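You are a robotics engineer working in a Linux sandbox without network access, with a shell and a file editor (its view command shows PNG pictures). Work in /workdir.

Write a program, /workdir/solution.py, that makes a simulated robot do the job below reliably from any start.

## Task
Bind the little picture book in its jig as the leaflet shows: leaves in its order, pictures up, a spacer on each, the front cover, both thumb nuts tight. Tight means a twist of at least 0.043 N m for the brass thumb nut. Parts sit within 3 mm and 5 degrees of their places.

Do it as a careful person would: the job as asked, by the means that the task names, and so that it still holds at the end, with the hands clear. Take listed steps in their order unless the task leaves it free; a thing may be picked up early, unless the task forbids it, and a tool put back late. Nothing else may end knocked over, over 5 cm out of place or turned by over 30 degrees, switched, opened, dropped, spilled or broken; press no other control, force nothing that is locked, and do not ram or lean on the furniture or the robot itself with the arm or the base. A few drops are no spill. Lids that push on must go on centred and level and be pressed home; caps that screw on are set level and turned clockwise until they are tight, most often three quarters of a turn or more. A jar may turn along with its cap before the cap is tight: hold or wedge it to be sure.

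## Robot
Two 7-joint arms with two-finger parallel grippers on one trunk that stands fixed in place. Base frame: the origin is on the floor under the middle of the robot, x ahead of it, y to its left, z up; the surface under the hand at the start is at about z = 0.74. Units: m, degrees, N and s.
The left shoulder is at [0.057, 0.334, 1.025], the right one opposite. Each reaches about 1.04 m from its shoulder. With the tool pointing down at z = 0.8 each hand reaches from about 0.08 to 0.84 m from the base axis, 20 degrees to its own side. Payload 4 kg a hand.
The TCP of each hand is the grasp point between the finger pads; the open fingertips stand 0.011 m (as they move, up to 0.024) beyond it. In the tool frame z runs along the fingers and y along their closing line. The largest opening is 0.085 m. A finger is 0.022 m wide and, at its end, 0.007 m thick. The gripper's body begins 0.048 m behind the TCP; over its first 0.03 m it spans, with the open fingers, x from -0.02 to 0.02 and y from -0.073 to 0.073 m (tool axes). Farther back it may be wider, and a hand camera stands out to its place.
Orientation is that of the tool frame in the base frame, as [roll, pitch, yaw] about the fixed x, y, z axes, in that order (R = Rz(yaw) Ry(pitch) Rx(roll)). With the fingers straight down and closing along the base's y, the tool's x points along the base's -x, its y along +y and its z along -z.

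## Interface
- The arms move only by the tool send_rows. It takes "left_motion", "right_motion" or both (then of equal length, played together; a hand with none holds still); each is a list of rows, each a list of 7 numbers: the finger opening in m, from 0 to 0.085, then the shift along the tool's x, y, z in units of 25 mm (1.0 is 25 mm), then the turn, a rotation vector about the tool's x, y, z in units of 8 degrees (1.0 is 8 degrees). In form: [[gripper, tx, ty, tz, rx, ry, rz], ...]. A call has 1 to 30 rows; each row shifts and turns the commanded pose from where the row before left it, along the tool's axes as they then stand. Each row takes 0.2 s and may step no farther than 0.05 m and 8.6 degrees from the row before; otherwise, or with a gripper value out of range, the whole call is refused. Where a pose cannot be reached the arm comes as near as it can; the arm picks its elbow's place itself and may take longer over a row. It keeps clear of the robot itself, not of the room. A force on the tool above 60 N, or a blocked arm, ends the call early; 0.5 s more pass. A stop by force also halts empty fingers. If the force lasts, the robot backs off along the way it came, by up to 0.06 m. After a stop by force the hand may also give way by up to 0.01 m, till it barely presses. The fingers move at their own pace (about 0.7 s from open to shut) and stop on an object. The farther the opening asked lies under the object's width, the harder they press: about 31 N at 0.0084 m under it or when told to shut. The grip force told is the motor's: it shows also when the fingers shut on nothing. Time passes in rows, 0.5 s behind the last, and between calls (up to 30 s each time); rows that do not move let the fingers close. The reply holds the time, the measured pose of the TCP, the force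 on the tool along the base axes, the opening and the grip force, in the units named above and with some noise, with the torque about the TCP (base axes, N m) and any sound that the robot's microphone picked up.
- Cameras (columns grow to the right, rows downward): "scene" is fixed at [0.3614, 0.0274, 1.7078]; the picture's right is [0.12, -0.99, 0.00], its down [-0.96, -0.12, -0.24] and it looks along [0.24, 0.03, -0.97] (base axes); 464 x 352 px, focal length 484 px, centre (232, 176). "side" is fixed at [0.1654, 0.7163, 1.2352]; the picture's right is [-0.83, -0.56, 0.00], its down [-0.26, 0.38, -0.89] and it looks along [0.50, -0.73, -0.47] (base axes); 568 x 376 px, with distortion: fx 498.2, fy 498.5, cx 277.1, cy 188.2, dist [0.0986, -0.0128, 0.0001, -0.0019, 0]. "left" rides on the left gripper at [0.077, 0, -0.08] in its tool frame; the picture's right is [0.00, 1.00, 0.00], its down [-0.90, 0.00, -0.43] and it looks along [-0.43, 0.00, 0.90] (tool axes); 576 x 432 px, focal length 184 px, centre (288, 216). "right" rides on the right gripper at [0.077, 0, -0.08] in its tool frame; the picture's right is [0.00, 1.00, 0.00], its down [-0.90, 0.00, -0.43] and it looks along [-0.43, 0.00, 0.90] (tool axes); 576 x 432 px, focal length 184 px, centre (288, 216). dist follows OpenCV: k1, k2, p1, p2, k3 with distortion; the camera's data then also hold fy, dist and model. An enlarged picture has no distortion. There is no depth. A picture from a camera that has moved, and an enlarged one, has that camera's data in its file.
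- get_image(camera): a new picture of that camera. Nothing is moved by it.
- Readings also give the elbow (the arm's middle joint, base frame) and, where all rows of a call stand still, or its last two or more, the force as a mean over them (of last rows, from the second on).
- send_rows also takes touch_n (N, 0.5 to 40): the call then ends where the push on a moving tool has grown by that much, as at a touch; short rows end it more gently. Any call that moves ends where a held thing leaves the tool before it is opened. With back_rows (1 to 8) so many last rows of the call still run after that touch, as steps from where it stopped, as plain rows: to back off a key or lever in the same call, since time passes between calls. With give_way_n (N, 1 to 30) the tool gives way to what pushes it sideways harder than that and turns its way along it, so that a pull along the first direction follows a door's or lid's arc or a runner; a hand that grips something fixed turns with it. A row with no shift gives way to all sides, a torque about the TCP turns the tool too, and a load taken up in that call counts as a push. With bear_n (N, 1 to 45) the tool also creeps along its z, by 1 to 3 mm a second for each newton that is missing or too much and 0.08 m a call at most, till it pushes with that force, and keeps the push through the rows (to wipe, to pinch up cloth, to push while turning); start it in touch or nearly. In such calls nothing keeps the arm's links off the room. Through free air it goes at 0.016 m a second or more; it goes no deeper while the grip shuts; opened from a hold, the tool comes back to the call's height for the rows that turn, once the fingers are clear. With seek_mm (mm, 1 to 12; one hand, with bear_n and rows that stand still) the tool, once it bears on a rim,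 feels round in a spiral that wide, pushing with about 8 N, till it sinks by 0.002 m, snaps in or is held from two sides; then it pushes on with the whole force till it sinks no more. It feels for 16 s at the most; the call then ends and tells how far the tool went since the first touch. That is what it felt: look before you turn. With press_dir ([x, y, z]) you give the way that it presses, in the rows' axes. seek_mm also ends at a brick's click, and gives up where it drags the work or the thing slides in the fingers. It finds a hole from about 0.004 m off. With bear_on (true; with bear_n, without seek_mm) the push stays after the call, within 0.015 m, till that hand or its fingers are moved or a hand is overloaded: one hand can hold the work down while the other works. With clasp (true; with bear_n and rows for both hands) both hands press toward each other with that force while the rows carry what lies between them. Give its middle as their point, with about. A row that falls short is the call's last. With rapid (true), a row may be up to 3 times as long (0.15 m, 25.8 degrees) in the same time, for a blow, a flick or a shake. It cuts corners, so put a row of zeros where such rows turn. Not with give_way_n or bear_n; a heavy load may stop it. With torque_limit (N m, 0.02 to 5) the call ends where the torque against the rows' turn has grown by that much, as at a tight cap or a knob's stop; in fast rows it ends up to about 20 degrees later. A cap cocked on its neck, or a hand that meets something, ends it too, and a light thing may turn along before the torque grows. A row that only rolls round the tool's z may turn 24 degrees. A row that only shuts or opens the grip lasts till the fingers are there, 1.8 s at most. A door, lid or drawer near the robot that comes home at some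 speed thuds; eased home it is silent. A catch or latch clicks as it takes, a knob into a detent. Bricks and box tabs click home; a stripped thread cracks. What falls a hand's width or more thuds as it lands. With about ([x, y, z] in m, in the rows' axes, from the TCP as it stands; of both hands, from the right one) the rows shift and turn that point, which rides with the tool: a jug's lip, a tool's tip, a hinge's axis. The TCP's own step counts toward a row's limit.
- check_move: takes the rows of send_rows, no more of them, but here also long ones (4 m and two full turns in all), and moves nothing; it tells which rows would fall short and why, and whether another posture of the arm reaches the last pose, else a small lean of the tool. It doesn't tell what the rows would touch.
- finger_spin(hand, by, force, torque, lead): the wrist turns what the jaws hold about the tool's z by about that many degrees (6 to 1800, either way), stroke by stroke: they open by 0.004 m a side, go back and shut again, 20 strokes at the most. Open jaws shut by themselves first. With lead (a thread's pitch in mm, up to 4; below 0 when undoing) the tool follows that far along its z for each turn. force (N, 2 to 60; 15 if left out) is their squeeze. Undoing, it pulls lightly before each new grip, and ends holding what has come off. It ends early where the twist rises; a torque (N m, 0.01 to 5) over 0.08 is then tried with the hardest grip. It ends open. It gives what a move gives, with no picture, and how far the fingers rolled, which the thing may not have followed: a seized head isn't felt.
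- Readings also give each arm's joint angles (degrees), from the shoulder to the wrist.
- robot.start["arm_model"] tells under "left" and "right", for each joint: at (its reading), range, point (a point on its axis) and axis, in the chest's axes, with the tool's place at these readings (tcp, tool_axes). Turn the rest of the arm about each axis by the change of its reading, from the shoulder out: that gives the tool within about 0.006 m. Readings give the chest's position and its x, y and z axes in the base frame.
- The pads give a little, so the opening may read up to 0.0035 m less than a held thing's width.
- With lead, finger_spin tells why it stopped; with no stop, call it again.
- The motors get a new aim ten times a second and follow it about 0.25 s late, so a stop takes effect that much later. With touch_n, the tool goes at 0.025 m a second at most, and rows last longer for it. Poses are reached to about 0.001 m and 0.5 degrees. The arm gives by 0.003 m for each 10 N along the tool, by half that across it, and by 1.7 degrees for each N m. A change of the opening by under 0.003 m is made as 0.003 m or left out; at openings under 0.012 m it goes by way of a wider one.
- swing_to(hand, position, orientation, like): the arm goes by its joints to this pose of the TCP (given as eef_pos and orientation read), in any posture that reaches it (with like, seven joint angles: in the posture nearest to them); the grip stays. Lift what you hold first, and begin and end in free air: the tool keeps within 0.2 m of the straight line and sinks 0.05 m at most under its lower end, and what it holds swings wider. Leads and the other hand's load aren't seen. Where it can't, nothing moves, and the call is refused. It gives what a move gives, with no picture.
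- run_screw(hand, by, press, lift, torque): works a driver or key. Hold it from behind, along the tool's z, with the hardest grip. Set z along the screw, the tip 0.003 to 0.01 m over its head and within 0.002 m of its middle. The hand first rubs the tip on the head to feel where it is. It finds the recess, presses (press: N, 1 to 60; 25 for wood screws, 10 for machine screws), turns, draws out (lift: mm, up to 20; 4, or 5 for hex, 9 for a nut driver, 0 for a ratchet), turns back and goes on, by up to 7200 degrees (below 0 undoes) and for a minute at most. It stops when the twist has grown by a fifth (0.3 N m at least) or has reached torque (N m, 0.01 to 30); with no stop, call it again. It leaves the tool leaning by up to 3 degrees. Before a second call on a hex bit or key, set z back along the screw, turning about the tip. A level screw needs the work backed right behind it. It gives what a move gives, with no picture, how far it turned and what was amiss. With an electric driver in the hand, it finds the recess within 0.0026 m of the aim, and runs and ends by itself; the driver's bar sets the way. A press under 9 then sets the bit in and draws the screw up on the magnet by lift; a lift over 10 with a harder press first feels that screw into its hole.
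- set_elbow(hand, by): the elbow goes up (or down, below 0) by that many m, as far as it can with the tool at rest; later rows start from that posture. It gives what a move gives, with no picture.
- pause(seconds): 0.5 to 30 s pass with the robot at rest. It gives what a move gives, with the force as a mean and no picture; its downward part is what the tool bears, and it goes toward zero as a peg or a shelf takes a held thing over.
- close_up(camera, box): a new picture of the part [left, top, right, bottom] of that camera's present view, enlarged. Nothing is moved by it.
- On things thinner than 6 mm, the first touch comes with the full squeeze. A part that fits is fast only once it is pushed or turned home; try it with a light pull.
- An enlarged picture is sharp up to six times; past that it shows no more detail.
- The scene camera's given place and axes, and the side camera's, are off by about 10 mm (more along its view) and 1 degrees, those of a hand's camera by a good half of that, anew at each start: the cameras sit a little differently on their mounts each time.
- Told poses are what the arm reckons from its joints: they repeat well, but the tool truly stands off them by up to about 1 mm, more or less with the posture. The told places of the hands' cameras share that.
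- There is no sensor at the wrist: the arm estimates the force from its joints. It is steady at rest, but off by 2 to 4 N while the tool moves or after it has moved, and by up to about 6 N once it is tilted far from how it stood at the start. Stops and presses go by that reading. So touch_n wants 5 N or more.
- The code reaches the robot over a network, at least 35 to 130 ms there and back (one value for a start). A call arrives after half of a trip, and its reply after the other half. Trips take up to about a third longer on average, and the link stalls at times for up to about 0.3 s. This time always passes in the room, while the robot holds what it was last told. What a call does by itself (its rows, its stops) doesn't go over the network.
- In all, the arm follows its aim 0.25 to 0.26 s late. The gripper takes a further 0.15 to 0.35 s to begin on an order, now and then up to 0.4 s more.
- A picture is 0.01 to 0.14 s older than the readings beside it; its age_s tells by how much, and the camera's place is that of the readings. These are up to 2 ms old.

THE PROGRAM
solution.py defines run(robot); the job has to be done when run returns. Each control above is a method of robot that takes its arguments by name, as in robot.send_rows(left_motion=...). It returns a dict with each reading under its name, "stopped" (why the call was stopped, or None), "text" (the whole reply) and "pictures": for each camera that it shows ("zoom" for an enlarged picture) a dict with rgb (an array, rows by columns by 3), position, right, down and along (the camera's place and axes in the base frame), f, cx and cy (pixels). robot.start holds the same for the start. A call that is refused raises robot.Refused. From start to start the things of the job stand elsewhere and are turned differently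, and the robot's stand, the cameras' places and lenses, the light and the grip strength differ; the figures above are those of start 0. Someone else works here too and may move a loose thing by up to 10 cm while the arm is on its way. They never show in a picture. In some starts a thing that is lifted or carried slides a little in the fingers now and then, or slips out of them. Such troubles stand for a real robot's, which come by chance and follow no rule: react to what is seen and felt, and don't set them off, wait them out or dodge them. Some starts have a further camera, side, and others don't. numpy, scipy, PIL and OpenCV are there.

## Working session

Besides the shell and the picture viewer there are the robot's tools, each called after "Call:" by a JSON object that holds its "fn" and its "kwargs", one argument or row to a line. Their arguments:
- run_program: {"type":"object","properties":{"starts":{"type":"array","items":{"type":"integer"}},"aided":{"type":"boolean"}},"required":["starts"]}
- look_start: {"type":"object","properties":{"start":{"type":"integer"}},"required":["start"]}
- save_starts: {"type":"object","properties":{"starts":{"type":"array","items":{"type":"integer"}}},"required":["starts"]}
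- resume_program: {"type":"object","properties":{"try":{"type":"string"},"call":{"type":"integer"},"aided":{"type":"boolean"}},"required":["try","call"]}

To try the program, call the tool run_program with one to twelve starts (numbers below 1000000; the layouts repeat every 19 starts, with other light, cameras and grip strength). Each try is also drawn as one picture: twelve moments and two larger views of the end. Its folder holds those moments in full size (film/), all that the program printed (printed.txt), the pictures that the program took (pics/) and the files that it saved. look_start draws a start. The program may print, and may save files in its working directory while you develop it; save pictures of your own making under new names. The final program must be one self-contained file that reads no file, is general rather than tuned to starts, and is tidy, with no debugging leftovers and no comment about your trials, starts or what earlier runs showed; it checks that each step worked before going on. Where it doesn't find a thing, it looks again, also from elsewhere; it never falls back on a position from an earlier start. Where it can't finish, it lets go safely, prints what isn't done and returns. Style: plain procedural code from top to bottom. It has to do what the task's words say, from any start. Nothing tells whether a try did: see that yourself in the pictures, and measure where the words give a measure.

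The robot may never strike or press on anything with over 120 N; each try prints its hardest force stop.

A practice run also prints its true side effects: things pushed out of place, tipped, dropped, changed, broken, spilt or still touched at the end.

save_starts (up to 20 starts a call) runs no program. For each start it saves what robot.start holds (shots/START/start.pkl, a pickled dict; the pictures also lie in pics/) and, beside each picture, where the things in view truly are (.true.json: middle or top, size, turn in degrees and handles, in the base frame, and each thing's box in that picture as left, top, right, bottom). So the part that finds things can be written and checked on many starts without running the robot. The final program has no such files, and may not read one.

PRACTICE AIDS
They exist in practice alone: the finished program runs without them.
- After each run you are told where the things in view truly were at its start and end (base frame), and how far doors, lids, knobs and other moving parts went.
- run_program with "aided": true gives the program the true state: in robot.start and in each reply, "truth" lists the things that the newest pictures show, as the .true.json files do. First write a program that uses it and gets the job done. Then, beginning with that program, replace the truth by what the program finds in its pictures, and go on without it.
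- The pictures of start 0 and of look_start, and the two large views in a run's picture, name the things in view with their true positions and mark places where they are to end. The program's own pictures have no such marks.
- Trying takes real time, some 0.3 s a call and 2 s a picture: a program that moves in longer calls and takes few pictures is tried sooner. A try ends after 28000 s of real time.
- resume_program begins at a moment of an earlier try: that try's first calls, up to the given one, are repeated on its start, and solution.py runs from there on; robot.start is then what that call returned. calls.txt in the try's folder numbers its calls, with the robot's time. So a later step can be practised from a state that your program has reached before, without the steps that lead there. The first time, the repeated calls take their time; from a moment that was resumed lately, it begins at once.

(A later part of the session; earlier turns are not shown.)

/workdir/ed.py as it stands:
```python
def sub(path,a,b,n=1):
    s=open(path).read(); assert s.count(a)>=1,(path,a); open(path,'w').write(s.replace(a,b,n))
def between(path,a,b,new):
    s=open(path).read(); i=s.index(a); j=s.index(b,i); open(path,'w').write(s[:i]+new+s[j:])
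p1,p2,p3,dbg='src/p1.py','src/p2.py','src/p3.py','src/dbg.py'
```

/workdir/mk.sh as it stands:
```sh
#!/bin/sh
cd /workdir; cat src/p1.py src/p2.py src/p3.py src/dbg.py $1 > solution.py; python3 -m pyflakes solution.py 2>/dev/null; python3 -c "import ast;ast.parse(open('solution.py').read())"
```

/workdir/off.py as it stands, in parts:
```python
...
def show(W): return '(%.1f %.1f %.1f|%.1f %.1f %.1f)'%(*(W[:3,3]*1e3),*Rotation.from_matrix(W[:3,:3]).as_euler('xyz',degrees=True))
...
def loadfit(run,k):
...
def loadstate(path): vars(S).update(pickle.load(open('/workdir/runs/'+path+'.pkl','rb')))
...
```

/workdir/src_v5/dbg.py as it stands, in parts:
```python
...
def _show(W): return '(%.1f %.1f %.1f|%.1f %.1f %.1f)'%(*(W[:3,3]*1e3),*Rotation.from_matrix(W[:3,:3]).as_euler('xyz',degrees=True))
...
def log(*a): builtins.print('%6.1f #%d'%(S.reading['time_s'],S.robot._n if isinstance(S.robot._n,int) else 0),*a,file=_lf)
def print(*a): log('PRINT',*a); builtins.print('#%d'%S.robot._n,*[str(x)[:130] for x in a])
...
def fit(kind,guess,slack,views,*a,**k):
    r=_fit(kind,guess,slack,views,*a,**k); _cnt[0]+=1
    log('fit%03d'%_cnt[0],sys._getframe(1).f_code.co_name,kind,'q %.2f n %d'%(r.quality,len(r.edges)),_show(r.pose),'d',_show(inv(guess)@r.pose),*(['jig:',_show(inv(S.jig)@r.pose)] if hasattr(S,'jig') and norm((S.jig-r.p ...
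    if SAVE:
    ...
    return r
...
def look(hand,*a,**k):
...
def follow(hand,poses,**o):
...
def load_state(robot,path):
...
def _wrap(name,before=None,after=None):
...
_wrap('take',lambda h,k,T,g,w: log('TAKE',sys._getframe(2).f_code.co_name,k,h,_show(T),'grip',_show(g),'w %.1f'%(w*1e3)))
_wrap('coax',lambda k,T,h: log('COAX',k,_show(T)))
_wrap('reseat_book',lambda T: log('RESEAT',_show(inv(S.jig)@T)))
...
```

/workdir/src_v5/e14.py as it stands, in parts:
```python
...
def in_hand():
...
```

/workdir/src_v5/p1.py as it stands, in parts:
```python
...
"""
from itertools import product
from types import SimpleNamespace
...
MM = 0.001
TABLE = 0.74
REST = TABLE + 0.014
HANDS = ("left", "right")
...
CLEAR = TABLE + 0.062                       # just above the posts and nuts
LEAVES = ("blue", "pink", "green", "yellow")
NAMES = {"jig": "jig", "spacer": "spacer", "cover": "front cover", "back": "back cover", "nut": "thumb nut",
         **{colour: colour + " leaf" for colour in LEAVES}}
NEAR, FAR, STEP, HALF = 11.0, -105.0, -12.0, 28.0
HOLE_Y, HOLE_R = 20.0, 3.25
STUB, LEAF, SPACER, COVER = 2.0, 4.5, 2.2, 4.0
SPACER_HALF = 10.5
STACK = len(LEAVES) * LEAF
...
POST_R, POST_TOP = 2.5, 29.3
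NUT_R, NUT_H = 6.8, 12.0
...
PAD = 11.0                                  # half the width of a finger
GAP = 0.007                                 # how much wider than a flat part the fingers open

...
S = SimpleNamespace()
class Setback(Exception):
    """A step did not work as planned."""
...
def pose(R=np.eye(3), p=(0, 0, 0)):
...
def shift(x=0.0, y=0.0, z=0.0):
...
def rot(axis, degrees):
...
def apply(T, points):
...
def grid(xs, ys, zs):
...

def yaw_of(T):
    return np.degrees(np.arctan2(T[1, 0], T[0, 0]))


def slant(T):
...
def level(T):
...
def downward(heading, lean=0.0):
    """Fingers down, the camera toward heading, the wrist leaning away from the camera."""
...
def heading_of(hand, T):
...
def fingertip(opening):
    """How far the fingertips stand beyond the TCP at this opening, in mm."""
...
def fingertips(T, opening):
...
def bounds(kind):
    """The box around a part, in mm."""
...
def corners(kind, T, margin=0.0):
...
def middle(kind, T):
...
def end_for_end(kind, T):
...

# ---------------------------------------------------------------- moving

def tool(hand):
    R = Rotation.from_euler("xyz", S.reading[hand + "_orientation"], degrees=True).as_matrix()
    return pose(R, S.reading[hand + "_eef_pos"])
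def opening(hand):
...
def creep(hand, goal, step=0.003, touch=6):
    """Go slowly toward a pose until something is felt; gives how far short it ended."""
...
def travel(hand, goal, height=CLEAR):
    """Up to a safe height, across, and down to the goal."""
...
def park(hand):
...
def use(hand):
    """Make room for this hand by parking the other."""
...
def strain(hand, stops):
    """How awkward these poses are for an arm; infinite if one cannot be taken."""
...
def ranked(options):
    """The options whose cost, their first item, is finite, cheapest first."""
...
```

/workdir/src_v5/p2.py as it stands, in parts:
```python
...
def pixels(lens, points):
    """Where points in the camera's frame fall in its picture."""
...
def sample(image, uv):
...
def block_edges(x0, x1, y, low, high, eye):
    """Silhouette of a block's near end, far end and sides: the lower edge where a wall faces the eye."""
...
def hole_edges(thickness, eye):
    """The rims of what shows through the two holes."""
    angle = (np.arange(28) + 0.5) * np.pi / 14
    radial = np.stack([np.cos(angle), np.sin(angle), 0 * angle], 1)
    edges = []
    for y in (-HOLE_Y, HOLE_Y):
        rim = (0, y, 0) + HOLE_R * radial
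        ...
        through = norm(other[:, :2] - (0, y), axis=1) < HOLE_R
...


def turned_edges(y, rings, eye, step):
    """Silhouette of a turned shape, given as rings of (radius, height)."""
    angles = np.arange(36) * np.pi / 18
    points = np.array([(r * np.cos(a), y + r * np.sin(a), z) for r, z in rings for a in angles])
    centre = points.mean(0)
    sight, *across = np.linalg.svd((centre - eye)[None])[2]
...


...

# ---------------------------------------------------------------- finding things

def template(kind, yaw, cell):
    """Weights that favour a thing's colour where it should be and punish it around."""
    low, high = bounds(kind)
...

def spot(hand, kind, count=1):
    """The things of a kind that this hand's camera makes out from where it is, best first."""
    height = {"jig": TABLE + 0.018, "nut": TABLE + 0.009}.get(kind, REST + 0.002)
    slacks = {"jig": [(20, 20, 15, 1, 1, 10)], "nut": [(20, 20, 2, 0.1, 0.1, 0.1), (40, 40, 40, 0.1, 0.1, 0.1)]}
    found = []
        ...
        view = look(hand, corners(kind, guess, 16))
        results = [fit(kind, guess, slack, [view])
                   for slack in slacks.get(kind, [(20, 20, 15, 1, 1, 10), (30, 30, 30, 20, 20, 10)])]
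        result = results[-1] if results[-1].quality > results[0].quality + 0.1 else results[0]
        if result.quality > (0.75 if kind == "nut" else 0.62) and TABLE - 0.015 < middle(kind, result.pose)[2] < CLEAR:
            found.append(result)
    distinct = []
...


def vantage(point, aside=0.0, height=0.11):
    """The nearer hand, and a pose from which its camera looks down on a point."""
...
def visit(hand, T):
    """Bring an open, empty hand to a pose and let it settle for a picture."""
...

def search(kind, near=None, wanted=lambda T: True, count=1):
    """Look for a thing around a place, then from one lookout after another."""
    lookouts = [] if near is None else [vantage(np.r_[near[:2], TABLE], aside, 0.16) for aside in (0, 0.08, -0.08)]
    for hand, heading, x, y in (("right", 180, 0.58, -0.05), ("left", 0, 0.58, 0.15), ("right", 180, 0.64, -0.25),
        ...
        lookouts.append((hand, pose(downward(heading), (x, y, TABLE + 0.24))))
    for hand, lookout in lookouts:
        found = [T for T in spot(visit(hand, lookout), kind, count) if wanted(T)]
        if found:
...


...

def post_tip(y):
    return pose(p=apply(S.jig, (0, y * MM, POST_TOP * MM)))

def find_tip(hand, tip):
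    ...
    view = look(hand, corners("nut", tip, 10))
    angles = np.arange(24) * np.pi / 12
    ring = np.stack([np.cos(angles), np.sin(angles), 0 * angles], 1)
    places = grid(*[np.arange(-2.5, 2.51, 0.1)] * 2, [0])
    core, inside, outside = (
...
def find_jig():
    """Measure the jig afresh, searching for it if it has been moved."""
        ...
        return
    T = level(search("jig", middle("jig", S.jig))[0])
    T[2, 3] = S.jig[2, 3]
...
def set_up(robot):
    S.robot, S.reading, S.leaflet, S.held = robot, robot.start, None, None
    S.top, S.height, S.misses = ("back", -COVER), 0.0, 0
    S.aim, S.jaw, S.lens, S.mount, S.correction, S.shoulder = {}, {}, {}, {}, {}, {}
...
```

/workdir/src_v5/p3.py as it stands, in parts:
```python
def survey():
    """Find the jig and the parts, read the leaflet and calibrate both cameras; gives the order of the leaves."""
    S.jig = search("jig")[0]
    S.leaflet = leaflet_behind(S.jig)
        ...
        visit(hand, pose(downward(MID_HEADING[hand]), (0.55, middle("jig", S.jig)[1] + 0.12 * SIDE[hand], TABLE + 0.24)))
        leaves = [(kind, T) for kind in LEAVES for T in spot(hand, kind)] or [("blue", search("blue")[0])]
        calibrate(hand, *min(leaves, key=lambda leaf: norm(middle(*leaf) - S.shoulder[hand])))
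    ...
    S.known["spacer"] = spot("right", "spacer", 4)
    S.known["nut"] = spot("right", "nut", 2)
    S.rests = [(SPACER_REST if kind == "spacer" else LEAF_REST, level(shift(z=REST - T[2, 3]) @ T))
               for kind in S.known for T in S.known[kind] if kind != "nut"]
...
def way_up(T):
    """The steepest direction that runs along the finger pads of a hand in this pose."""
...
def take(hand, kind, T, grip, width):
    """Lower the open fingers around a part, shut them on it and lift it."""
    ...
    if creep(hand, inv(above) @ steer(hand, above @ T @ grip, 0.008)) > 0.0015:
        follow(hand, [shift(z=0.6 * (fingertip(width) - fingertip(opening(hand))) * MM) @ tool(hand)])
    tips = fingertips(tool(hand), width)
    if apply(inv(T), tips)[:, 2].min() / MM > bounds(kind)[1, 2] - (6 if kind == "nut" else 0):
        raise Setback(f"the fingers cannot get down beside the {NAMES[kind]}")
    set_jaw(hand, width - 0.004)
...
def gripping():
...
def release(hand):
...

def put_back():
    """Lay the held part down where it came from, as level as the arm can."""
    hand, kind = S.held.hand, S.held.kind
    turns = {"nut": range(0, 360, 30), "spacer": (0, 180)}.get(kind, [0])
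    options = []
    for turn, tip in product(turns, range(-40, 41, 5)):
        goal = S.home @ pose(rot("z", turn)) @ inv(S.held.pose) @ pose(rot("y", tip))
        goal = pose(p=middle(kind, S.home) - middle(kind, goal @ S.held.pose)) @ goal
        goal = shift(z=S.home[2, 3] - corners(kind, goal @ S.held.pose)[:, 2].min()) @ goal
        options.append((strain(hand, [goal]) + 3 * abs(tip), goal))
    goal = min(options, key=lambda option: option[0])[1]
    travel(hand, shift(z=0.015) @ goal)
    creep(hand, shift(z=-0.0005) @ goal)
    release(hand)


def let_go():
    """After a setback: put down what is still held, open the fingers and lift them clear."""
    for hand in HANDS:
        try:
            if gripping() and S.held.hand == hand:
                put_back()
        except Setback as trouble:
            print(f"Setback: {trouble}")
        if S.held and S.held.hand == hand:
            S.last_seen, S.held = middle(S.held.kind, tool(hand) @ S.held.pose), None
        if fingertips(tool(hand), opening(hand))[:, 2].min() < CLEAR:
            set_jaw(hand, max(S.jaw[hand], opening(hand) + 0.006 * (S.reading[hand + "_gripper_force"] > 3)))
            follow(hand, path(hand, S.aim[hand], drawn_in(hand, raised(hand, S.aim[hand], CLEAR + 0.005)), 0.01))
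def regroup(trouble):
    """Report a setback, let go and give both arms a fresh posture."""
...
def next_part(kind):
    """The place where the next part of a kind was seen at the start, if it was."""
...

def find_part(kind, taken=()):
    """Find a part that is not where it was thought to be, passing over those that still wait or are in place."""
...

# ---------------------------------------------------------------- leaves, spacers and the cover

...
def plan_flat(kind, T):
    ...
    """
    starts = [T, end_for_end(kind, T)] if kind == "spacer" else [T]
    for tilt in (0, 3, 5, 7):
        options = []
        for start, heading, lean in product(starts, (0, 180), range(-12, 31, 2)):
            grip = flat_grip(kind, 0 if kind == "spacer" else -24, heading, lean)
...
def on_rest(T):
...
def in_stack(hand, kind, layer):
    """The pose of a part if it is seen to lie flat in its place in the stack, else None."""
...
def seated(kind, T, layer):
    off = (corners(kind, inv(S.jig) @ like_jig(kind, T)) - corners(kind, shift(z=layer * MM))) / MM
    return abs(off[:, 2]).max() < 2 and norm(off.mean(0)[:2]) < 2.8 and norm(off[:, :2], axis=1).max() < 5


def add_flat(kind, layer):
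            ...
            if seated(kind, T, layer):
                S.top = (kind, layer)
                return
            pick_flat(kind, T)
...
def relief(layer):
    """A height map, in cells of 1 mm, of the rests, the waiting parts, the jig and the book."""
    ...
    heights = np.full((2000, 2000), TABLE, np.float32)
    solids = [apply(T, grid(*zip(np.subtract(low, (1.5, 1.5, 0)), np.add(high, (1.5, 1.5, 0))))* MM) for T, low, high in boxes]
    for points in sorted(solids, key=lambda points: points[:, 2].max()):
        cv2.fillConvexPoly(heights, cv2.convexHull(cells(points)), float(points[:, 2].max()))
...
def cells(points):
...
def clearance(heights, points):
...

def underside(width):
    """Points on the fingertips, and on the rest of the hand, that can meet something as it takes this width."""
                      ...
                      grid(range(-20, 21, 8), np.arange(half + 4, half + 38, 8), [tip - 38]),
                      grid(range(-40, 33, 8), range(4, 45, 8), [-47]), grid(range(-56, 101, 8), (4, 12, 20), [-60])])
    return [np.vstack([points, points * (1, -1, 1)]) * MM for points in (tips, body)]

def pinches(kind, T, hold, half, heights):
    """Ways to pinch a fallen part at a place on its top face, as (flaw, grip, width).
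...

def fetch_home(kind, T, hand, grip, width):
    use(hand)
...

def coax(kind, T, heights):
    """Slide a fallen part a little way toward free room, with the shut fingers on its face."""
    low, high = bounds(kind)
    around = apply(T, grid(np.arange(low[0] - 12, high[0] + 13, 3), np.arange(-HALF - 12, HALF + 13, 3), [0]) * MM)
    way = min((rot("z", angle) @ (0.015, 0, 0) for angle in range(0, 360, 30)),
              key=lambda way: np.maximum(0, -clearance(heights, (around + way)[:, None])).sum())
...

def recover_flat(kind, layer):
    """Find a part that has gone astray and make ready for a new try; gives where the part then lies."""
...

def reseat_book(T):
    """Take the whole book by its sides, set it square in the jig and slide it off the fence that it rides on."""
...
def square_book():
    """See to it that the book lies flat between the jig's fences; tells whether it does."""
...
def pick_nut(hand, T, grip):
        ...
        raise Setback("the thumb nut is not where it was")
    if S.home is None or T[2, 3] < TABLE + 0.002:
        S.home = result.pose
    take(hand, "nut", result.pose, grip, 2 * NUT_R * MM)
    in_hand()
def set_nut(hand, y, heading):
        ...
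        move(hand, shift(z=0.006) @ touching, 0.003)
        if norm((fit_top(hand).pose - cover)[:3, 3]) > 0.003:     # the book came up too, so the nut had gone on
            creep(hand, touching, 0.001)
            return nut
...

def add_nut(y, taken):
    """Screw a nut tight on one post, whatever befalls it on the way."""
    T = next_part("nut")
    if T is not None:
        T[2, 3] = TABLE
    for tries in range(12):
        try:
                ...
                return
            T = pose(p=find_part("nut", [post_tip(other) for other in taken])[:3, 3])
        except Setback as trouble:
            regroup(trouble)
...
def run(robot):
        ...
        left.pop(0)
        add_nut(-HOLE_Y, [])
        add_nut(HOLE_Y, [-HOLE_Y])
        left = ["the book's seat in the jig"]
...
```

```bash
cd /workdir && cat > /tmp/e1.py <<'EOF'
exec(open('/workdir/ed.py').read())
sub(p1,'from itertools import product','from functools import lru_cache\nfrom itertools import product')
sub(p1,'''GAP = 0.007 ''','''ROOM = 370                                  # the table is free this far to either side of the jig
LEANS = (-25, 45)                           # how far the hand can lean with its fingertips on the table
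GAP = 0.007 ''')
sub(p1,'''

# ---------------------------------------------------------------- moving
''','''

def turned_nut(T, R=np.eye(3)):
    """The pose of a nut with the same middle, upright or turned as given."""
    return pose(R, middle("nut", T)) @ shift(z=-NUT_H / 2 * MM)


# ---------------------------------------------------------------- moving
''')
sub(p2,'''

# ---------------------------------------------------------------- finding things
''','''

def fit_loose(kind, guess, slacks, views, reaches=(6, 4, 2.5, 1.5, 0.8, 0.6)):
    """Fit a thing that may lie anyhow; a later slack, or a nut on its side, has to do clearly better."""
    starts = [(turned_nut(guess) if kind == "nut" else guess, slack) for slack in slacks]
    if kind == "nut":
        starts += [(turned_nut(guess, rot("yz", (90, yaw))), (10, 10, 10, 20, 0.1, 0.1)) for yaw in range(0, 180, 30)]
    first, *others = (fit(kind, start, slack, views, reaches) for start, slack in starts)
    return max(first, *others, first, key=lambda result: result.quality + 0.1 * (result is first))


# ---------------------------------------------------------------- finding things
''')
sub(p2,'''    first, *others = (fit(kind, start, slack, views, reaches) for start, slack in starts)
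    return max(first, *others, first, key=lambda result: result.quality + 0.1 * (result is first))
''','''    results = [fit(kind, *starts[0], views, reaches)]
    if results[0].quality < 0.9:
        results += [fit(kind, *start, views, reaches) for start in starts[1:]]
    return max(results, key=lambda result: result.quality + 0.1 * (result is results[0]))
''')
sub(p2,'def spot(hand, kind, count=1):','def spot(hand, kind, count=1, lift=0.0):')
sub(p2,'''.get(kind, REST + 0.002)
''','''.get(kind, REST + 0.002) + lift
''')
sub(p2,'''        results = [fit(kind, guess, slack, [view])
                   for slack in slacks.get(kind, [(20, 20, 15, 1, 1, 10), (30, 30, 30, 20, 20, 10)])]
        result = results[-1] if results[-1].quality > results[0].quality + 0.1 else results[0]
        if result.quality > (0.75 if kind == "nut" else 0.62) and TABLE - 0.015 < middle(kind, result.pose)[2] < CLEAR:
''','''        result = fit_loose(kind, guess, slacks.get(kind, [(20, 20, 15, 1, 1, 10), (30, 30, 30, 20, 20, 10)]), [view])
        if result.quality > (0.75 if kind == "nut" else 0.62) and -0.015 < middle(kind, result.pose)[2] - TABLE < 0.075:
''')
between(p2,'def search(','    lookouts = [] if','''def sightings(kind, near=None, count=1, lifts=(0.0,)):
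    """Things of a kind as they show around a place, then from one lookout after another."""
''')
between(p2,'    for hand, lookout in lookouts:\n','def post_tip','''    for (hand, lookout), lift in product(lookouts, lifts):
        found = spot(visit(hand, lookout), kind, count, lift)
        yield from found if near is None else sorted(found, key=lambda T: norm(middle(kind, T) - near))


def search(kind, near=None):
    for T in sightings(kind, near):
        return T
    raise Setback(f"the {NAMES[kind]} is nowhere to be seen")


def examine(kind, T):
    """The pose of a part that may lie anyhow, from three close views; None if they do not bear it out."""
    point, views = middle(kind, T), []
    slack, least = ((15, 15, 15, 0.1, 0.1, 0.1), 0.55) if kind == "nut" else ((15, 15, 15, 12, 12, 8), 0.4)
    for aside in (0, 0.06, -0.06):
        views.append(look(visit(*vantage(point, aside)), corners(kind, T, 20)))
        views[-1].blockers += posts()
        result = fit_loose(kind, T, [slack], views, (10, 8, 6, 4, 2.5, 1.5, 0.8, 0.6))
        T = result.pose if result.quality > 0.4 else T
    if result.quality < least:
        return None
    T = shift(z=max(0.0, TABLE - corners(kind, T)[:, 2].min())) @ T
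    return open_end(T) if kind == "nut" else T


def open_end(T):
    """Of the two poses that fit a nut's outline, the one whose open end shows the sharp edge of the bore."""
    ends, scores = [T, turned_nut(T, T[:3, :3] @ rot("x", 180))], []
    rings = np.arange(0.5, 5)[:, None, None] * circle(24) * MM
    for end in ends:
        view = look(visit(*vantage(middle("nut", T) - end[:3, 2] * (0.08, 0.08, 0))), corners("nut", T, 10))
        local = inv(view.camera) @ end
        brightness = np.log(6 + sample(view.image, pixels(view, apply(local, rings))).mean(-1))
        facing = max(0.0, local[:3, 2] @ local[:3, 3] / norm(local[:3, 3]) - 0.15)
        scores.append(facing * (np.diff(brightness, 2, axis=0).std() - 0.18))
    return ends[np.argmax(scores)]


def fastened():
    """The poses of the nuts that are screwed on."""
    return [S.jig @ shift(0, y * MM, (STACK + COVER) * MM) for y in S.nuts]


def posts():
    """Boxes around the posts and the nuts on them."""
    return ([(S.jig, (-3, y - 3, 0), (3, y + 3, POST_TOP)) for y in (-HOLE_Y, HOLE_Y)]
            + [(T, *bounds("nut")) for T in fastened()])


''')
sub(p1,'''def yaw_of(T):''','''def circle(count):
    angles = (np.arange(count) + 0.5) * 2 * np.pi / count
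    return np.stack([np.cos(angles), np.sin(angles), 0 * angles], 1)


def yaw_of(T):''')
sub(p2,'''    angle = (np.arange(28) + 0.5) * np.pi / 14
    radial = np.stack([np.cos(angle), np.sin(angle), 0 * angle], 1)
    edges = []
''','''    radial, edges = circle(28), []
''')
sub(p2,'''    angles = np.arange(36) * np.pi / 18
    points = np.array([(r * np.cos(a), y + r * np.sin(a), z) for r, z in rings for a in angles])
''','''    points = np.vstack([r * circle(36) + (0, y, z) for r, z in rings])
''')
sub(p2,'''    angles = np.arange(24) * np.pi / 12
    ring = np.stack([np.cos(angles), np.sin(angles), 0 * angles], 1)
    places = grid(''','''    ring, places = circle(24), grid(''')
sub(p2,'search("jig", middle("jig", S.jig))[0]','search("jig", middle("jig", S.jig))')
sub(p2,'S.top, S.height, S.misses = ("back", -COVER), 0.0, 0','S.top, S.height, S.nuts, S.misses = ("back", -COVER), 0.0, [], 0')
sub(p3,'search("jig")[0]','search("jig")',2)
sub(p3,'search("blue")[0]','search("blue")')
between(p3,'        follow(hand, [shift(z=0.6 *','        raise Setback(f"the fingers cannot get down','''        follow(hand, [shift(z=(fingertip(width) - fingertip(opening(hand)) - 1) * MM) @ tool(hand)])
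    face = pose(p=middle(kind, T)) if kind == "nut" else T @ shift(z=bounds(kind)[1, 2] * MM)
    if apply(inv(face), fingertips(tool(hand), width))[:, 2].min() > 0:
''')
between(p3,'def put_back():','def let_go','''def put_back():
    """Lay the held part down where it came from, as level as the arm can."""
    hand, kind, held = S.held.hand, S.held.kind, S.held.pose
    if kind == "nut":
        goals = [pose(downward(*angles)) for angles in product(range(0, 360, 30), range(LEANS[0], LEANS[1] + 1, 2))]
    else:
        goals = [home @ inv(held) @ pose(rot("y", tip)) for home in both_ways(kind, S.home) for tip in range(-40, 41, 5)]
    heights, options = relief(S.height), []
    for goal in goals:
        goal = pose(p=middle(kind, S.home) - middle(kind, goal @ held)) @ goal
        goal = shift(z=max(S.home[2, 3] - corners(kind, goal @ held)[:, 2].min(),
                           TABLE + 0.001 - fingertips(goal, S.held.width)[:, 2].min())) @ goal
        cramped = clearance(heights, apply(goal, underside(S.held.width)[1])) < 0.002
        options.append((strain(hand, [goal]) + 3 * slant(goal @ held) + 1000 * cramped, goal))
    if not ranked(options):
        raise Setback(f"the {NAMES[kind]} cannot be taken back to its place")
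    goal = ranked(options)[0][1]
    travel(hand, shift(z=0.015) @ goal)
    creep(hand, shift(z=-0.0005) @ goal)
    S.last_seen = middle(kind, S.home)
    release(hand)


''')
sub(p1,'''def turned_nut(''','''def both_ways(kind, T):
    """The poses that come to the same for a flat part."""
    return [T, end_for_end(kind, T)] if kind == "spacer" else [T]


def turned_nut(''')
sub(p3,'''    starts = [T, end_for_end(kind, T)] if kind == "spacer" else [T]
''','')
sub(p3,'product(starts, (0, 180), range(-12, 31, 2))','product(both_ways(kind, T), (0, 180), range(-12, 31, 2))')
between(p3,'def find_part(','# ---------------------------------------------------------------- leaves','''def find_part(kind):
    """Find a part that is not where it was thought to be, passing over those that still wait or are in place."""
    others = [middle(kind, T) for T in S.known[kind] + (fastened() if kind == "nut" else [])]

    def astray(T):
        return T is not None and all(norm((middle(kind, T) - other)[:2]) > 0.012 for other in others)

    for T in filter(astray, sightings(kind, S.last_seen, len(others) + 1, (0.0, 0.02, 0.04))):
        T = examine(kind, T)
        if astray(T):
            S.home, S.last_seen = level(T) if S.home is None else S.home, middle(kind, T)
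            return T
    if not S.known[kind]:
        raise Setback(f"the {NAMES[kind]} is nowhere to be seen")
    return next_part(kind)


''')
sub(p3,'''    S.known["nut"] = spot("right", "nut", 2)
''','''    S.known["nut"] = [pose(p=(*middle("nut", T)[:2], TABLE)) for T in spot("right", "nut", 2)]
''')
sub(p3,'''                S.top = (kind, layer)
''','''                S.top = S.top if kind == "spacer" else (kind, layer)
''')
sub(p3,'''    return abs(off[:, 2]).max() < 2 and norm(off.mean(0)[:2]) < 2.8 and norm(off[:, :2], axis=1).max() < 5
''','''    flat = abs(off[:, 2]).max() < (4.5 if kind == "spacer" else 2)      # a small part's height is hard to judge
    return flat and norm(off.mean(0)[:2]) < 2.8 and norm(off[:, :2], axis=1).max() < 5
''')
between(p3,'    solids = [apply(','    for points in sorted(solids','''    heights[abs(np.arange(2000) - cells(middle("jig", S.jig))[1]) > ROOM] = TABLE + 0.13
    margin = np.array([1.5, 1.5, 0])
    solids = [apply(T, grid(*zip(low - margin, high + margin)) * MM) for T, low, high in boxes]
''')
sub(p3,'def underside(','@lru_cache\ndef underside(')
sub(p3,'''grid(range(-56, 101, 8), (4, 12, 20), [-60])])''','''grid(range(-56, 101, 8), (4, 12, 20), [-60]),
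                      grid([-56], range(4, 53, 16), range(-200, -60, 20))])''')
between(p3,'def pinches(','def fetch_home','''def sunk(G, width, depth, heights):
    """A hand's pose with the fingertips let down past G by this depth, or as far as there is room; None if none."""
    tips, body = underside(width)
    G = G @ shift(z=-fingertip(width) * MM)
    sinks = -np.arange(-14, depth, 0.5)[:, None] * MM * way_up(G)
    free = np.cumprod(clearance(heights, apply(G, tips) + sinks[:, None]) > -0.0003).sum()
    G = pose(p=sinks[free - 1]) @ G
    return G if free and clearance(heights, apply(G, body)) > 0.002 else None


def flat_pinches(kind, T, hold, half, heights):
    """Ways to pinch a fallen flat part at one place, as (flaw, tool pose, width): the more edge covered, the better."""
    low, high = bounds(kind)
    rims = block_edges(low[0], high[0] if kind in ("spacer", "cover") else STEP, HALF, high[2], high[2], np.zeros(3))
    rims = np.array([rim[:, :3] for rim in (rims[2:] if half == HALF else rims[:2])]) * MM
    for roll, heading, lean in product(range(-20, 21, 5), (0, 180), range(-30, 31, 5)):
        sine, cosine = np.sin(np.radians(abs(roll))), np.cos(np.radians(roll))
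        width = (2 * half * cosine + high[2] * sine) * MM
        G = T @ hold @ pose(rot("x", roll) @ downward(heading, lean), (0, 0, high[2] * MM))
        G = sunk(G, width, high[2] + 2.5 + half * sine, heights)
        if G is None or -G[2, 2] < 0.8:
            continue
        x, _, z = np.moveaxis(apply(inv(G) @ T, rims) / MM, -1, 0)
        covered = ((abs(x) < PAD) * np.clip(fingertip(width) - z - 0.7, 0, 3.5)).sum(1).min()
        grounded = clearance(heights, apply(G, underside(width)[0])) < 0.0005    # then the tips have to bear down
        if covered > 2:
            yield 400 / covered + abs(roll) + abs(lean) / 4, shift(z=-0.002 * grounded) @ G, width


def nut_pinches(T, turn, heights):
    """Ways to pinch a fallen nut from one side, as (flaw, tool pose, width): the easier to stand it up, the better."""
    heading = np.degrees(np.arctan2(T[1, 2], T[0, 2])) + turn
    for lean, offset in product((LEANS[0], -15, 0, 15, 30, 40), range(-8, 9, 2)):
        ahead, across, down = T[:3, 2] @ downward(heading, lean)
        by_ends = abs(across) > 0.98
        width = (NUT_H if by_ends else 2 * NUT_R) * MM
        G = sunk(pose(downward(heading, lean), middle("nut", T)) @ shift(offset * MM), width, 5.5, heights)
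        if G is None or (abs(across) > 0.2 and not by_ends):
            continue
        x, _, z = middle("nut", inv(G) @ T) / MM
        inside = min(PAD - abs(x), fingertip(width) - z)
        needed = 180 if by_ends else np.degrees(np.arctan2(ahead, -down))
        if inside > 1.5:
            yield 100 / inside + 2 * abs(needed - np.clip(needed, *LEANS)) + abs(lean) / 4, G, width


def plan_pinches(kind, T, heights):
    """The best hand, grip and width for each place where a fallen part can be pinched, best first."""
    if kind == "nut":
        places = [nut_pinches(T, turn, heights) for turn in range(0, 360, 15)]
    elif kind == "spacer":
        places = [flat_pinches(kind, T, shift(x * MM), HALF, heights) for x in (-10, 0, 10)]
        places += [flat_pinches(kind, T, pose(rot("z", 90), (0, y * MM, 0)), SPACER_HALF, heights)
                   for y in range(-28, 29, 7)]
    else:
        places = [flat_pinches(kind, T, shift(x * MM), HALF, heights) for x in range(-99, -14, 7)]
    choices = []
    for pinches in places:
        options = []
        for (flaw, G, width), hand in product(pinches, HANDS):
            grip = inv(T) @ G
            there = strain(hand, [shift(z=0.03) @ G, G])
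            back = min(50, *(strain(hand, [home @ grip]) for home in both_ways(kind, S.home)))
            overhang = middle(kind, inv(grip))[0] / MM
            options.append((flaw + there + back + max(overhang / 8, -overhang / 3), hand, grip, width))
        choices += ranked(options)[:1]
    return [choice[1:] for choice in ranked(choices)]


''')
between(p3,'def fetch_home(','def coax','')
sub(p3,'''    around = apply(T, grid(np.arange(low[0] - 12, high[0] + 13, 3), np.arange(-HALF - 12, HALF + 13, 3), [0]) * MM)
''','''    around = grid(np.arange(low[0] - 12, high[0] + 13, 3), np.arange(low[1] - 12, high[1] + 13, 3), [0])
    around = apply(turned_nut(T) if kind == "nut" else T, around * MM)
''')
between(p3,'def recover_flat','def reseat_book','''def fetch_home(kind, T, layer):
    """Take a fallen part back to where it waited; each miss in a row calls for another way of doing it."""
    heights = relief(layer)
    choices = plan_pinches(kind, T, heights) if S.misses % 3 else []
    if not choices:
        coax(kind, T, heights)
        T = find_part(kind)
        choices = plan_pinches(kind, T, heights)
    if not choices:
        raise Setback(f"there is no room for the fingers beside the {NAMES[kind]}")
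    hand, grip, width = choices[min(len(choices) - 1, 2 * (S.misses % 3 == 2))]
    use(hand)
    S.jaw[hand] = width + GAP
    travel(hand, pose(p=0.035 * way_up(T @ grip)) @ T @ grip, max(CLEAR, corners(kind, T)[:, 2].max() + 0.01))
    take(hand, kind, T, grip, width)
    in_hand()
    put_back()


def recover_flat(kind, layer):
    """Find a flat part that has gone astray and make ready for a new try; gives where the part then lies."""
    find_jig()
    T = in_stack(visit(*vantage(middle(kind, S.jig))), kind, layer)
    T = find_part(kind) if T is None else T
    if seated(kind, T, layer):
        return T
    S.misses += 1
    if S.misses > 1 or not on_rest(T):
        fetch_home(kind, T, layer)
        T = S.home
    square_book()
    return T


def recover_nut():
    """Find a nut that has gone astray and stand it on its open end where it waited; gives its pose.

    Picked up with the hand leaning one way and put down with it leaning the other, it tips by a quarter turn.
    """
    for _ in range(5):
        T = find_part("nut")
        if slant(T) < 10 and norm((T - S.home)[:3, 3]) < 0.015:
            return pose(p=T[:3, 3])
        S.misses += 1
        fetch_home("nut", T, STACK + COVER)
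    raise Setback("the thumb nut will not stand up")


def fit_top(hand, guess=None, slack=(6, 6, 8, 5, 5, 8)):
    """Fit the uppermost leaf or cover of the book."""
    kind, layer = S.top
    place = S.jig @ shift(z=layer * MM)
    view = look(hand, corners(kind, place, 16))
    view.blockers += posts()
    if kind == "cover":
        view.blockers += [(post_tip(y), (-NUT_R, -NUT_R, -7), (NUT_R, NUT_R, NUT_H)) for y in (-HOLE_Y, HOLE_Y)]
    elif kind in LEAVES:
        view.blockers.append((place @ shift(z=STUB * MM), *(bounds("spacer") + [[-1.5], [1.5]])))
    return fit(kind, place if guess is None else guess, slack, [view])


''')
sub(p3,'''        if norm((fit_top(hand).pose - cover)[:3, 3]) > 0.003:     # the book came up too, so the nut had gone on
''','''        lifted = fit_top(hand, cover, (0.2, 0.2, 8, 0.1, 0.1, 0.1)).pose
        if lifted[2, 3] > cover[2, 3] + 0.003:      # the book came up too, so the nut had gone on
''')
sub(p3,'''    if S.home is None or T[2, 3] < TABLE + 0.002:
        S.home = result.pose
''','')
sub(p3,'def add_nut(y, taken):','def add_nut(y):')
sub(p3,'''    if T is not None:
        T[2, 3] = TABLE
    for tries in range(12):''','''    for tries in range(16):''')
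sub(p3,'''                return
            T = pose(p=find_part("nut", [post_tip(other) for other in taken])[:3, 3])''','''                S.nuts.append(y)
                return
            T = recover_nut()''')
sub(p3,'add_nut(-HOLE_Y, [])','add_nut(-HOLE_Y)')
sub(p3,'add_nut(HOLE_Y, [-HOLE_Y])','add_nut(HOLE_Y)')
sub(dbg,"sys._getframe(1).f_code.co_name,kind","[n for n in (sys._getframe(i).f_code.co_name for i in (1,2,3,4)) if n not in('fit_loose','<listcomp>')][0],kind")
sub(dbg,"_wrap('coax'","_wrap('examine',None,lambda r,*a: log('EXAMINED',a[0],None if r is None else (_show(r),'axis',r[:3,2])))\n_wrap('release',lambda h: S.held and log('RELEASE',S.held.kind,_show(tool(h)@S.held.pose),'slant %.0f'%slant(tool(h)@S.held.pose)))\n_wrap('coax'")
EOF
python3 /tmp/e1.py && ./mk.sh && cat > /tmp/t3.py <<'EOF'
exec(open('/workdir/off.py').read())
import time
for run,k,st in (('035_start43',585,'e1273'),('035_start52',424,None),('035_start52',267,None),('035_start41',295,None)):
    loadstate(run+'/s9'); S.nuts=[]; S.home=S.known['nut'].pop(0); S.home[2,3]=TABLE
    views,kind,g,sl,a,T=loadfit(run,k); t=time.time()
    r=fit_loose('nut',g,[(15,15,15,.1,.1,.1)],views,(10,8,6,4,2.5,1.5,.8,.6)); print(run,k,show(r.pose),'%.2f'%r.quality,'%.1fs'%(time.time()-t))
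    for T in (r.pose,turned_nut(r.pose,r.pose[:3,:3]@rot('x',180))):
        t=time.time(); h=relief(22); ch=plan_pinches('nut',T,h); print('  axis',T[:3,2],len(ch),'%.1fs'%(time.time()-t))
        for hand,grip,w in ch[:3]:
            G=T@grip; print('     ',hand,'heading %.0f lean %.0f'%(heading_of(hand,G),np.degrees(np.arcsin(G[2,0]))),G[:3,3]*1e3,w,middle('nut',inv(grip))*1e3)
EOF
python3 /tmp/t3.py
```

```text
035_start43 585 (538.0 -162.4 746.8|1.2 90.0 113.6) 0.78 0.9s
  axis [-0.38  0.92  0.  ] 4 0.3s
      right heading 112 lean -25 [ 534.53 -154.05  767.34] 0.0136 [ 5.89  0.   19.9 ]
      left heading -68 lean 40 [ 532.05 -148.03  765.67] 0.0136 [-4.79 -0.   20.6 ]
      right heading 22 lean 0 [ 535.7  -156.89  766.26] 0.012 [-0.    0.   19.45]
  axis [ 0.38 -0.92 -0.  ] 4 0.3s
      right heading -68 lean -25 [ 536.87 -159.73  767.34] 0.0136 [ 5.89 -0.   19.9 ]
      right heading 112 lean 40 [ 539.34 -165.75  765.67] 0.0136 [-4.79  0.   20.6 ]
      right heading 22 lean -0 [ 535.7  -156.89  766.26] 0.012 [ 0.   -0.   19.45]
035_start52 424 (551.5 -62.8 746.6|-84.8 90.0 3.9) 0.83 0.8s
  axis [0.02 1.   0.  ] 2 0.2s
      right heading -1 lean 15 [545.26 -56.66 766.26] 0.012 [ 1.04  0.   20.58]
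      right heading 179 lean -15 [545.26 -56.66 766.26] 0.012 [-1.04 -0.   20.58]
  axis [-0.02 -1.   -0.  ] 2 0.2s
      right heading -1 lean 15 [545.26 -56.66 766.26] 0.012 [ 1.04  0.   20.58]
      right heading 179 lean -15 [545.26 -56.66 766.26] 0.012 [-1.04 -0.   20.58]
035_start52 267 (551.6 -70.8 740.9|-0.0 0.0 0.0) 0.74 0.9s
  axis [0. 0. 1.] 4 0.2s
      right heading 4 lean -15 [554.02 -70.64 766.53] 0.0136 [ 2.71 -0.   19.6 ]
      right heading 19 lean -15 [550.24 -71.28 768.07] 0.0136 [ 6.84 -0.   20.09]
      right heading 184 lean 15 [554.02 -70.64 766.53] 0.0136 [-2.71  0.   19.6 ]
  axis [-0. -0. -1.] 4 0.2s
      right heading 19 lean -25 [556.18 -69.21 766.57] 0.0136 [ 3.89 -0.   19.9 ]
      right heading 4 lean -25 [556.44 -70.46 766.57] 0.0136 [ 3.89 -0.   19.9 ]
      right heading 184 lean 30 [556.84 -70.43 767.05] 0.0136 [-5.5  0.  20.1]
035_start41 295 (605.2 -87.8 740.3|-0.0 -0.0 0.0) 0.91 0.1s
  axis [-0.  0.  1.] 4 0.2s
      right heading -5 lean 0 [599.19 -87.25 765.71] 0.0136 [ 6.   -0.   19.43]
      right heading 175 lean 0 [599.19 -87.25 765.71] 0.0136 [-6.    0.   19.43]
      right heading 10 lean -0 [597.29 -89.17 765.71] 0.0136 [ 8.    0.   19.43]
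  axis [ 0. -0. -1.] 4 0.2s
      right heading -5 lean 0 [599.19 -87.25 765.71] 0.0136 [ 6.   -0.   19.43]
      right heading 175 lean -15 [593.09 -86.74 766.32] 0.0136 [-6.52  0.   22.5 ]
      right heading 10 lean -0 [597.29 -89.17 765.71] 0.0136 [ 8.   -0.   19.43]
```

```bash
cd /workdir && cat > /tmp/e2.py <<'EOF'
exec(open('/workdir/ed.py').read())
sub(p3,'''        goal = shift(z=max(S.home[2, 3] - corners(kind, goal @ held)[:, 2].min(),
                           TABLE + 0.001 - fingertips(goal, S.held.width)[:, 2].min())) @ goal
        cramped = clearance(heights, apply(goal, underside(S.held.width)[1])) < 0.002
        options.append((strain(hand, [goal]) + 3 * slant(goal @ held) + 1000 * cramped, goal))
''','''        goal = shift(z=S.home[2, 3] - corners(kind, goal @ held)[:, 2].min()) @ goal
        fall = max(0.0, TABLE + 0.001 - fingertips(goal, S.held.width)[:, 2].min())
        goal = shift(z=fall) @ goal
        cramped = clearance(heights, apply(goal, underside(S.held.width)[1])) < 0.002
        options.append((strain(hand, [goal]) + 3 * slant(goal @ held) + 3 * fall / MM + 1000 * cramped, goal))
''')
sub(p3,'''            print(f"Setback: {trouble}")
        if S.held and S.held.hand == hand:
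''','''            print(f"Setback: {trouble}")
            if gripping():
                creep(hand, shift(z=TABLE - tool(hand)[2, 3]) @ S.aim[hand])
        if S.held and S.held.hand == hand:
''')
EOF
python3 /tmp/e2.py; ls runs/035_start{41,43,47,52,48,54,46}/e*.pkl | tr '\n' ' ' | sed 's/runs.035_//g'; for s in 41 43 47 52; do grep -n "STEP\|DROPPED nut" runs/035_start$s/log.txt | tail -3 | cut -c1-100; done; cat > res.sh <<'EOF'
#!/bin/sh
# res.sh STATE "python statement(s)"
cd /workdir; cat > src/res.py <<EOT

def run(robot):
    load_state(robot,'$1')
    if not hasattr(S,'nuts'): S.nuts=[]
    for T in S.known['nut']: T[2,3]=TABLE
    if S.top[0]=='spacer': S.top=(LEAVES[int(S.top[1]//LEAF)],S.top[1]-STUB)
    def next_part(kind):
        globals()['next_part']=_np; return None
    _np=globals()['next_part']; globals()['next_part']=next_part
    regroup('resumed')
    $2
    for h in HANDS: park(h)
EOT
./mk.sh src/res.py
EOF
chmod +x res.sh
```

```text
start41/e1017.pkl start41/e1065.pkl start41/e1113.pkl start41/e1147.pkl start41/e125.pkl start41/e257.pkl start41/e289.pkl start41/e316.pkl start41/e408.pkl start41/e509.pkl start41/e712.pkl start41/e867.pkl start41/e921.pkl start41/e969.pkl start43/e1072.pkl start43/e1133.pkl start43/e127.pkl start43/e1273.pkl start43/e1335.pkl start43/e1397.pkl start43/e1459.pkl start43/e1521.pkl start43/e1584.pkl start43/e1646.pkl start43/e1708.pkl start43/e1770.pkl start43/e1832.pkl start43/e1894.pkl start43/e1956.pkl start43/e1960.pkl start43/e303.pkl start43/e395.pkl start43/e473.pkl start43/e594.pkl start43/e683.pkl start43/e760.pkl start43/e980.pkl start46/e1028.pkl start46/e1061.pkl start46/e1096.pkl start46/e1149.pkl start46/e1184.pkl start46/e1219.pkl start46/e126.pkl start46/e1277.pkl start46/e1317.pkl start46/e1357.pkl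 start46/e1417.pkl start46/e1457.pkl start46/e1499.pkl start46/e1558.pkl start46/e1598.pkl start46/e1604.pkl start46/e201.pkl start46/e361.pkl start46/e439.pkl start46/e559.pkl start46/e649.pkl start46/e806.pkl start46/e836.pkl start46/e947.pkl start46/e980.pkl start47/e1120.pkl start47/e1190.pkl start47/e1260.pkl start47/e1331.pkl start47/e134.pkl start47/e1401.pkl start47/e1471.pkl start47/e1541.pkl start47/e1611.pkl start47/e1681.pkl start47/e1752.pkl start47/e1822.pkl start47/e1892.pkl start47/e1895.pkl start47/e233.pkl start47/e355.pkl start47/e450.pkl start47/e479.pkl start47/e576.pkl start47/e833.pkl start47/e936.pkl start48/e1016.pkl start48/e1120.pkl start48/e1224.pkl start48/e123.pkl start48/e1328.pkl start48/e1432.pkl start48/e1536.pkl start48/e1640.pkl start48/e1744.pkl start48/e1848.pkl start48/e1952.pkl start48/e2056.pkl start48/e2059.pkl start48/e228.pkl start48/e300.pkl start48/e495.pkl start48/e600.pkl start48/e704.pkl start48/e808.pkl start48/e912.pkl start52/e1085.pkl start52/e121.pkl start52/e1231.pkl start52/e1303.pkl start52/e1373.pkl start52/e1443.pkl start52/e1513.pkl start52/e1583.pkl start52/e1653.pkl start52/e1724.pkl start52/e176.pkl start52/e1794.pkl start52/e1865.pkl start52/e1919.pkl start52/e1990.pkl start52/e1993.pkl start52/e212.pkl start52/e297.pkl start52/e345.pkl start52/e484.pkl start52/e514.pkl start52/e604.pkl start52/e682.pkl start52/e811.pkl start52/e845.pkl start52/e878.pkl start52/e933.pkl start54/e1023.pkl start54/e1027.pkl start54/e130.pkl start54/e227.pkl start54/e280.pkl start54/e333.pkl start54/e386.pkl start54/e439.pkl start54/e492.pkl start54/e545.pkl start54/e599.pkl start54/e652.pkl start54/e705.pkl start54/e758.pkl start54/e811.pkl start54/e864.pkl start54/e917.pkl start54/e970.pkl 874: 906.5 #769 STEP -20.0 []
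959:1180.9 #847 STEP 20.0 [-20.0]
980:1200.4 #866 DROPPED nut 7 8 (641.3 -23.7 804.2|0.1 0.0 52.9)
1278:1269.4 #1071 DROPPED nut 8 10 (617.9 4.6 804.4|-0.1 0.2 47.5)
1484:1672.0 #1250 STEP 20.0 [-20.0]
1508:1701.4 #1272 DROPPED nut 7 12 (558.1 -72.0 804.1|0.1 -0.1 35.5)
1065:1071.7 #916 STEP -20.0 []
1086:1090.8 #935 DROPPED nut 6 9 (593.6 -12.9 804.2|-0.1 -0.0 41.2)
1211:1425.0 #1051 STEP 20.0 [-20.0]
959:1072.6 #858 STEP -20.0 []
980:1091.3 #877 DROPPED nut 7 10 (597.8 -12.6 804.8|-0.2 -0.1 42.5)
1345:1634.6 #1177 STEP 20.0 [-20.0]
```

```bash
cd /workdir && ./res.sh 035_start47/e936 "add_nut(-HOLE_Y); add_nut(HOLE_Y); print(square_book())"
```

```text
(no output)
```

Call:
{"fn": "resume_program", "kwargs": {
  "try": "runs/035_start47",
  "call": 935,
  "aided": true
}}

```text
start 47: the program ran to its end; ended at 1936 s after 387 calls; force stops 0; side effects: none; picture: runs/036_start47/film.png
truly, at the start (base frame, m): blue picture leaf middle [0.499, 0.136, 0.756], turned 3.0 degrees; card spacer middle [0.488, 0.062, 0.755], turned -89.0 degrees; pink picture leaf middle [0.593, -0.268, 0.756], turned 0.0 degrees; card spacer middle [0.489, 0.018, 0.755], turned -89.0 degrees; green picture leaf middle [0.492, 0.296, 0.756], turned 3.0 degrees; card spacer middle [0.49, -0.026, 0.755], turned -89.0 degrees; yellow picture leaf middle [0.495, 0.216, 0.756], turned 3.0 degrees; card spacer middle [0.491, -0.07, 0.755], turned -89.0 degrees; front cover middle [0.593, -0.188, 0.756], turned 0.0 degrees; brass thumb nut middle [0.465, -0.15, 0.746], turned 108.0 degrees; brass thumb nut middle [0.433, -0.083, 0.746], turned 139.0 degrees; long leaf rest middle [0.495, 0.216, 0.747], turned -87.0 degrees; blue tape gun middle [0.429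, 0.489, 0.769], turned 10.0 degrees; spacer rest middle [0.49, -0.004, 0.747], turned -89.0 degrees; short leaf rest middle [0.593, -0.228, 0.747], turned -90.0 degrees; back cover middle [0.61, -0.01, 0.775], turned -90.0 degrees
truly, at the end (base frame, m): blue picture leaf middle [0.611, -0.009, 0.764], turned -89.0 degrees; card spacer middle [0.611, 0.038, 0.778], turned -88.0 degrees; pink picture leaf middle [0.612, -0.009, 0.769], turned -89.0 degrees; card spacer middle [0.61, 0.038, 0.774], turned -89.0 degrees; green picture leaf middle [0.612, -0.009, 0.773], turned -89.0 degrees; card spacer middle [0.611, 0.038, 0.769], turned -89.0 degrees; yellow picture leaf middle [0.612, -0.009, 0.777], turned -89.0 degrees; card spacer middle [0.61, 0.038, 0.765], turned -89.0 degrees; front cover middle [0.612, -0.009, 0.782], turned -89.0 degrees; brass thumb nut middle [0.591, 0.038, 0.79], turned -53.0 degrees; brass thumb nut middle [0.631, 0.038, 0.79], turned -103.0 degrees; blue pen barrel middle [0.468, -0.423, 0.794], turned -90.0 degrees; red pen refill middle [0.468, -0.469, 0.806], turned -90.0 degrees; red pen barrel middle [0.51, -0.423, 0.794], turned -90.0 degrees; black pen refill middle [0.51, -0.469, 0.806], turned -90.0 degrees; blue tape gun middle [0.429, 0.489, 0.769], turned 10.0 degrees
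#1 Setback: resumed
solution.py:574: UserWarning: Gimbal lock detected. Setting third angle to zero since it is not possible to uniquely determine all angles.
  results += [fit(kind, *start, views, reaches) for start in starts[1:]]
#98 Setback: the fingers missed the thumb nut
#386 True
```

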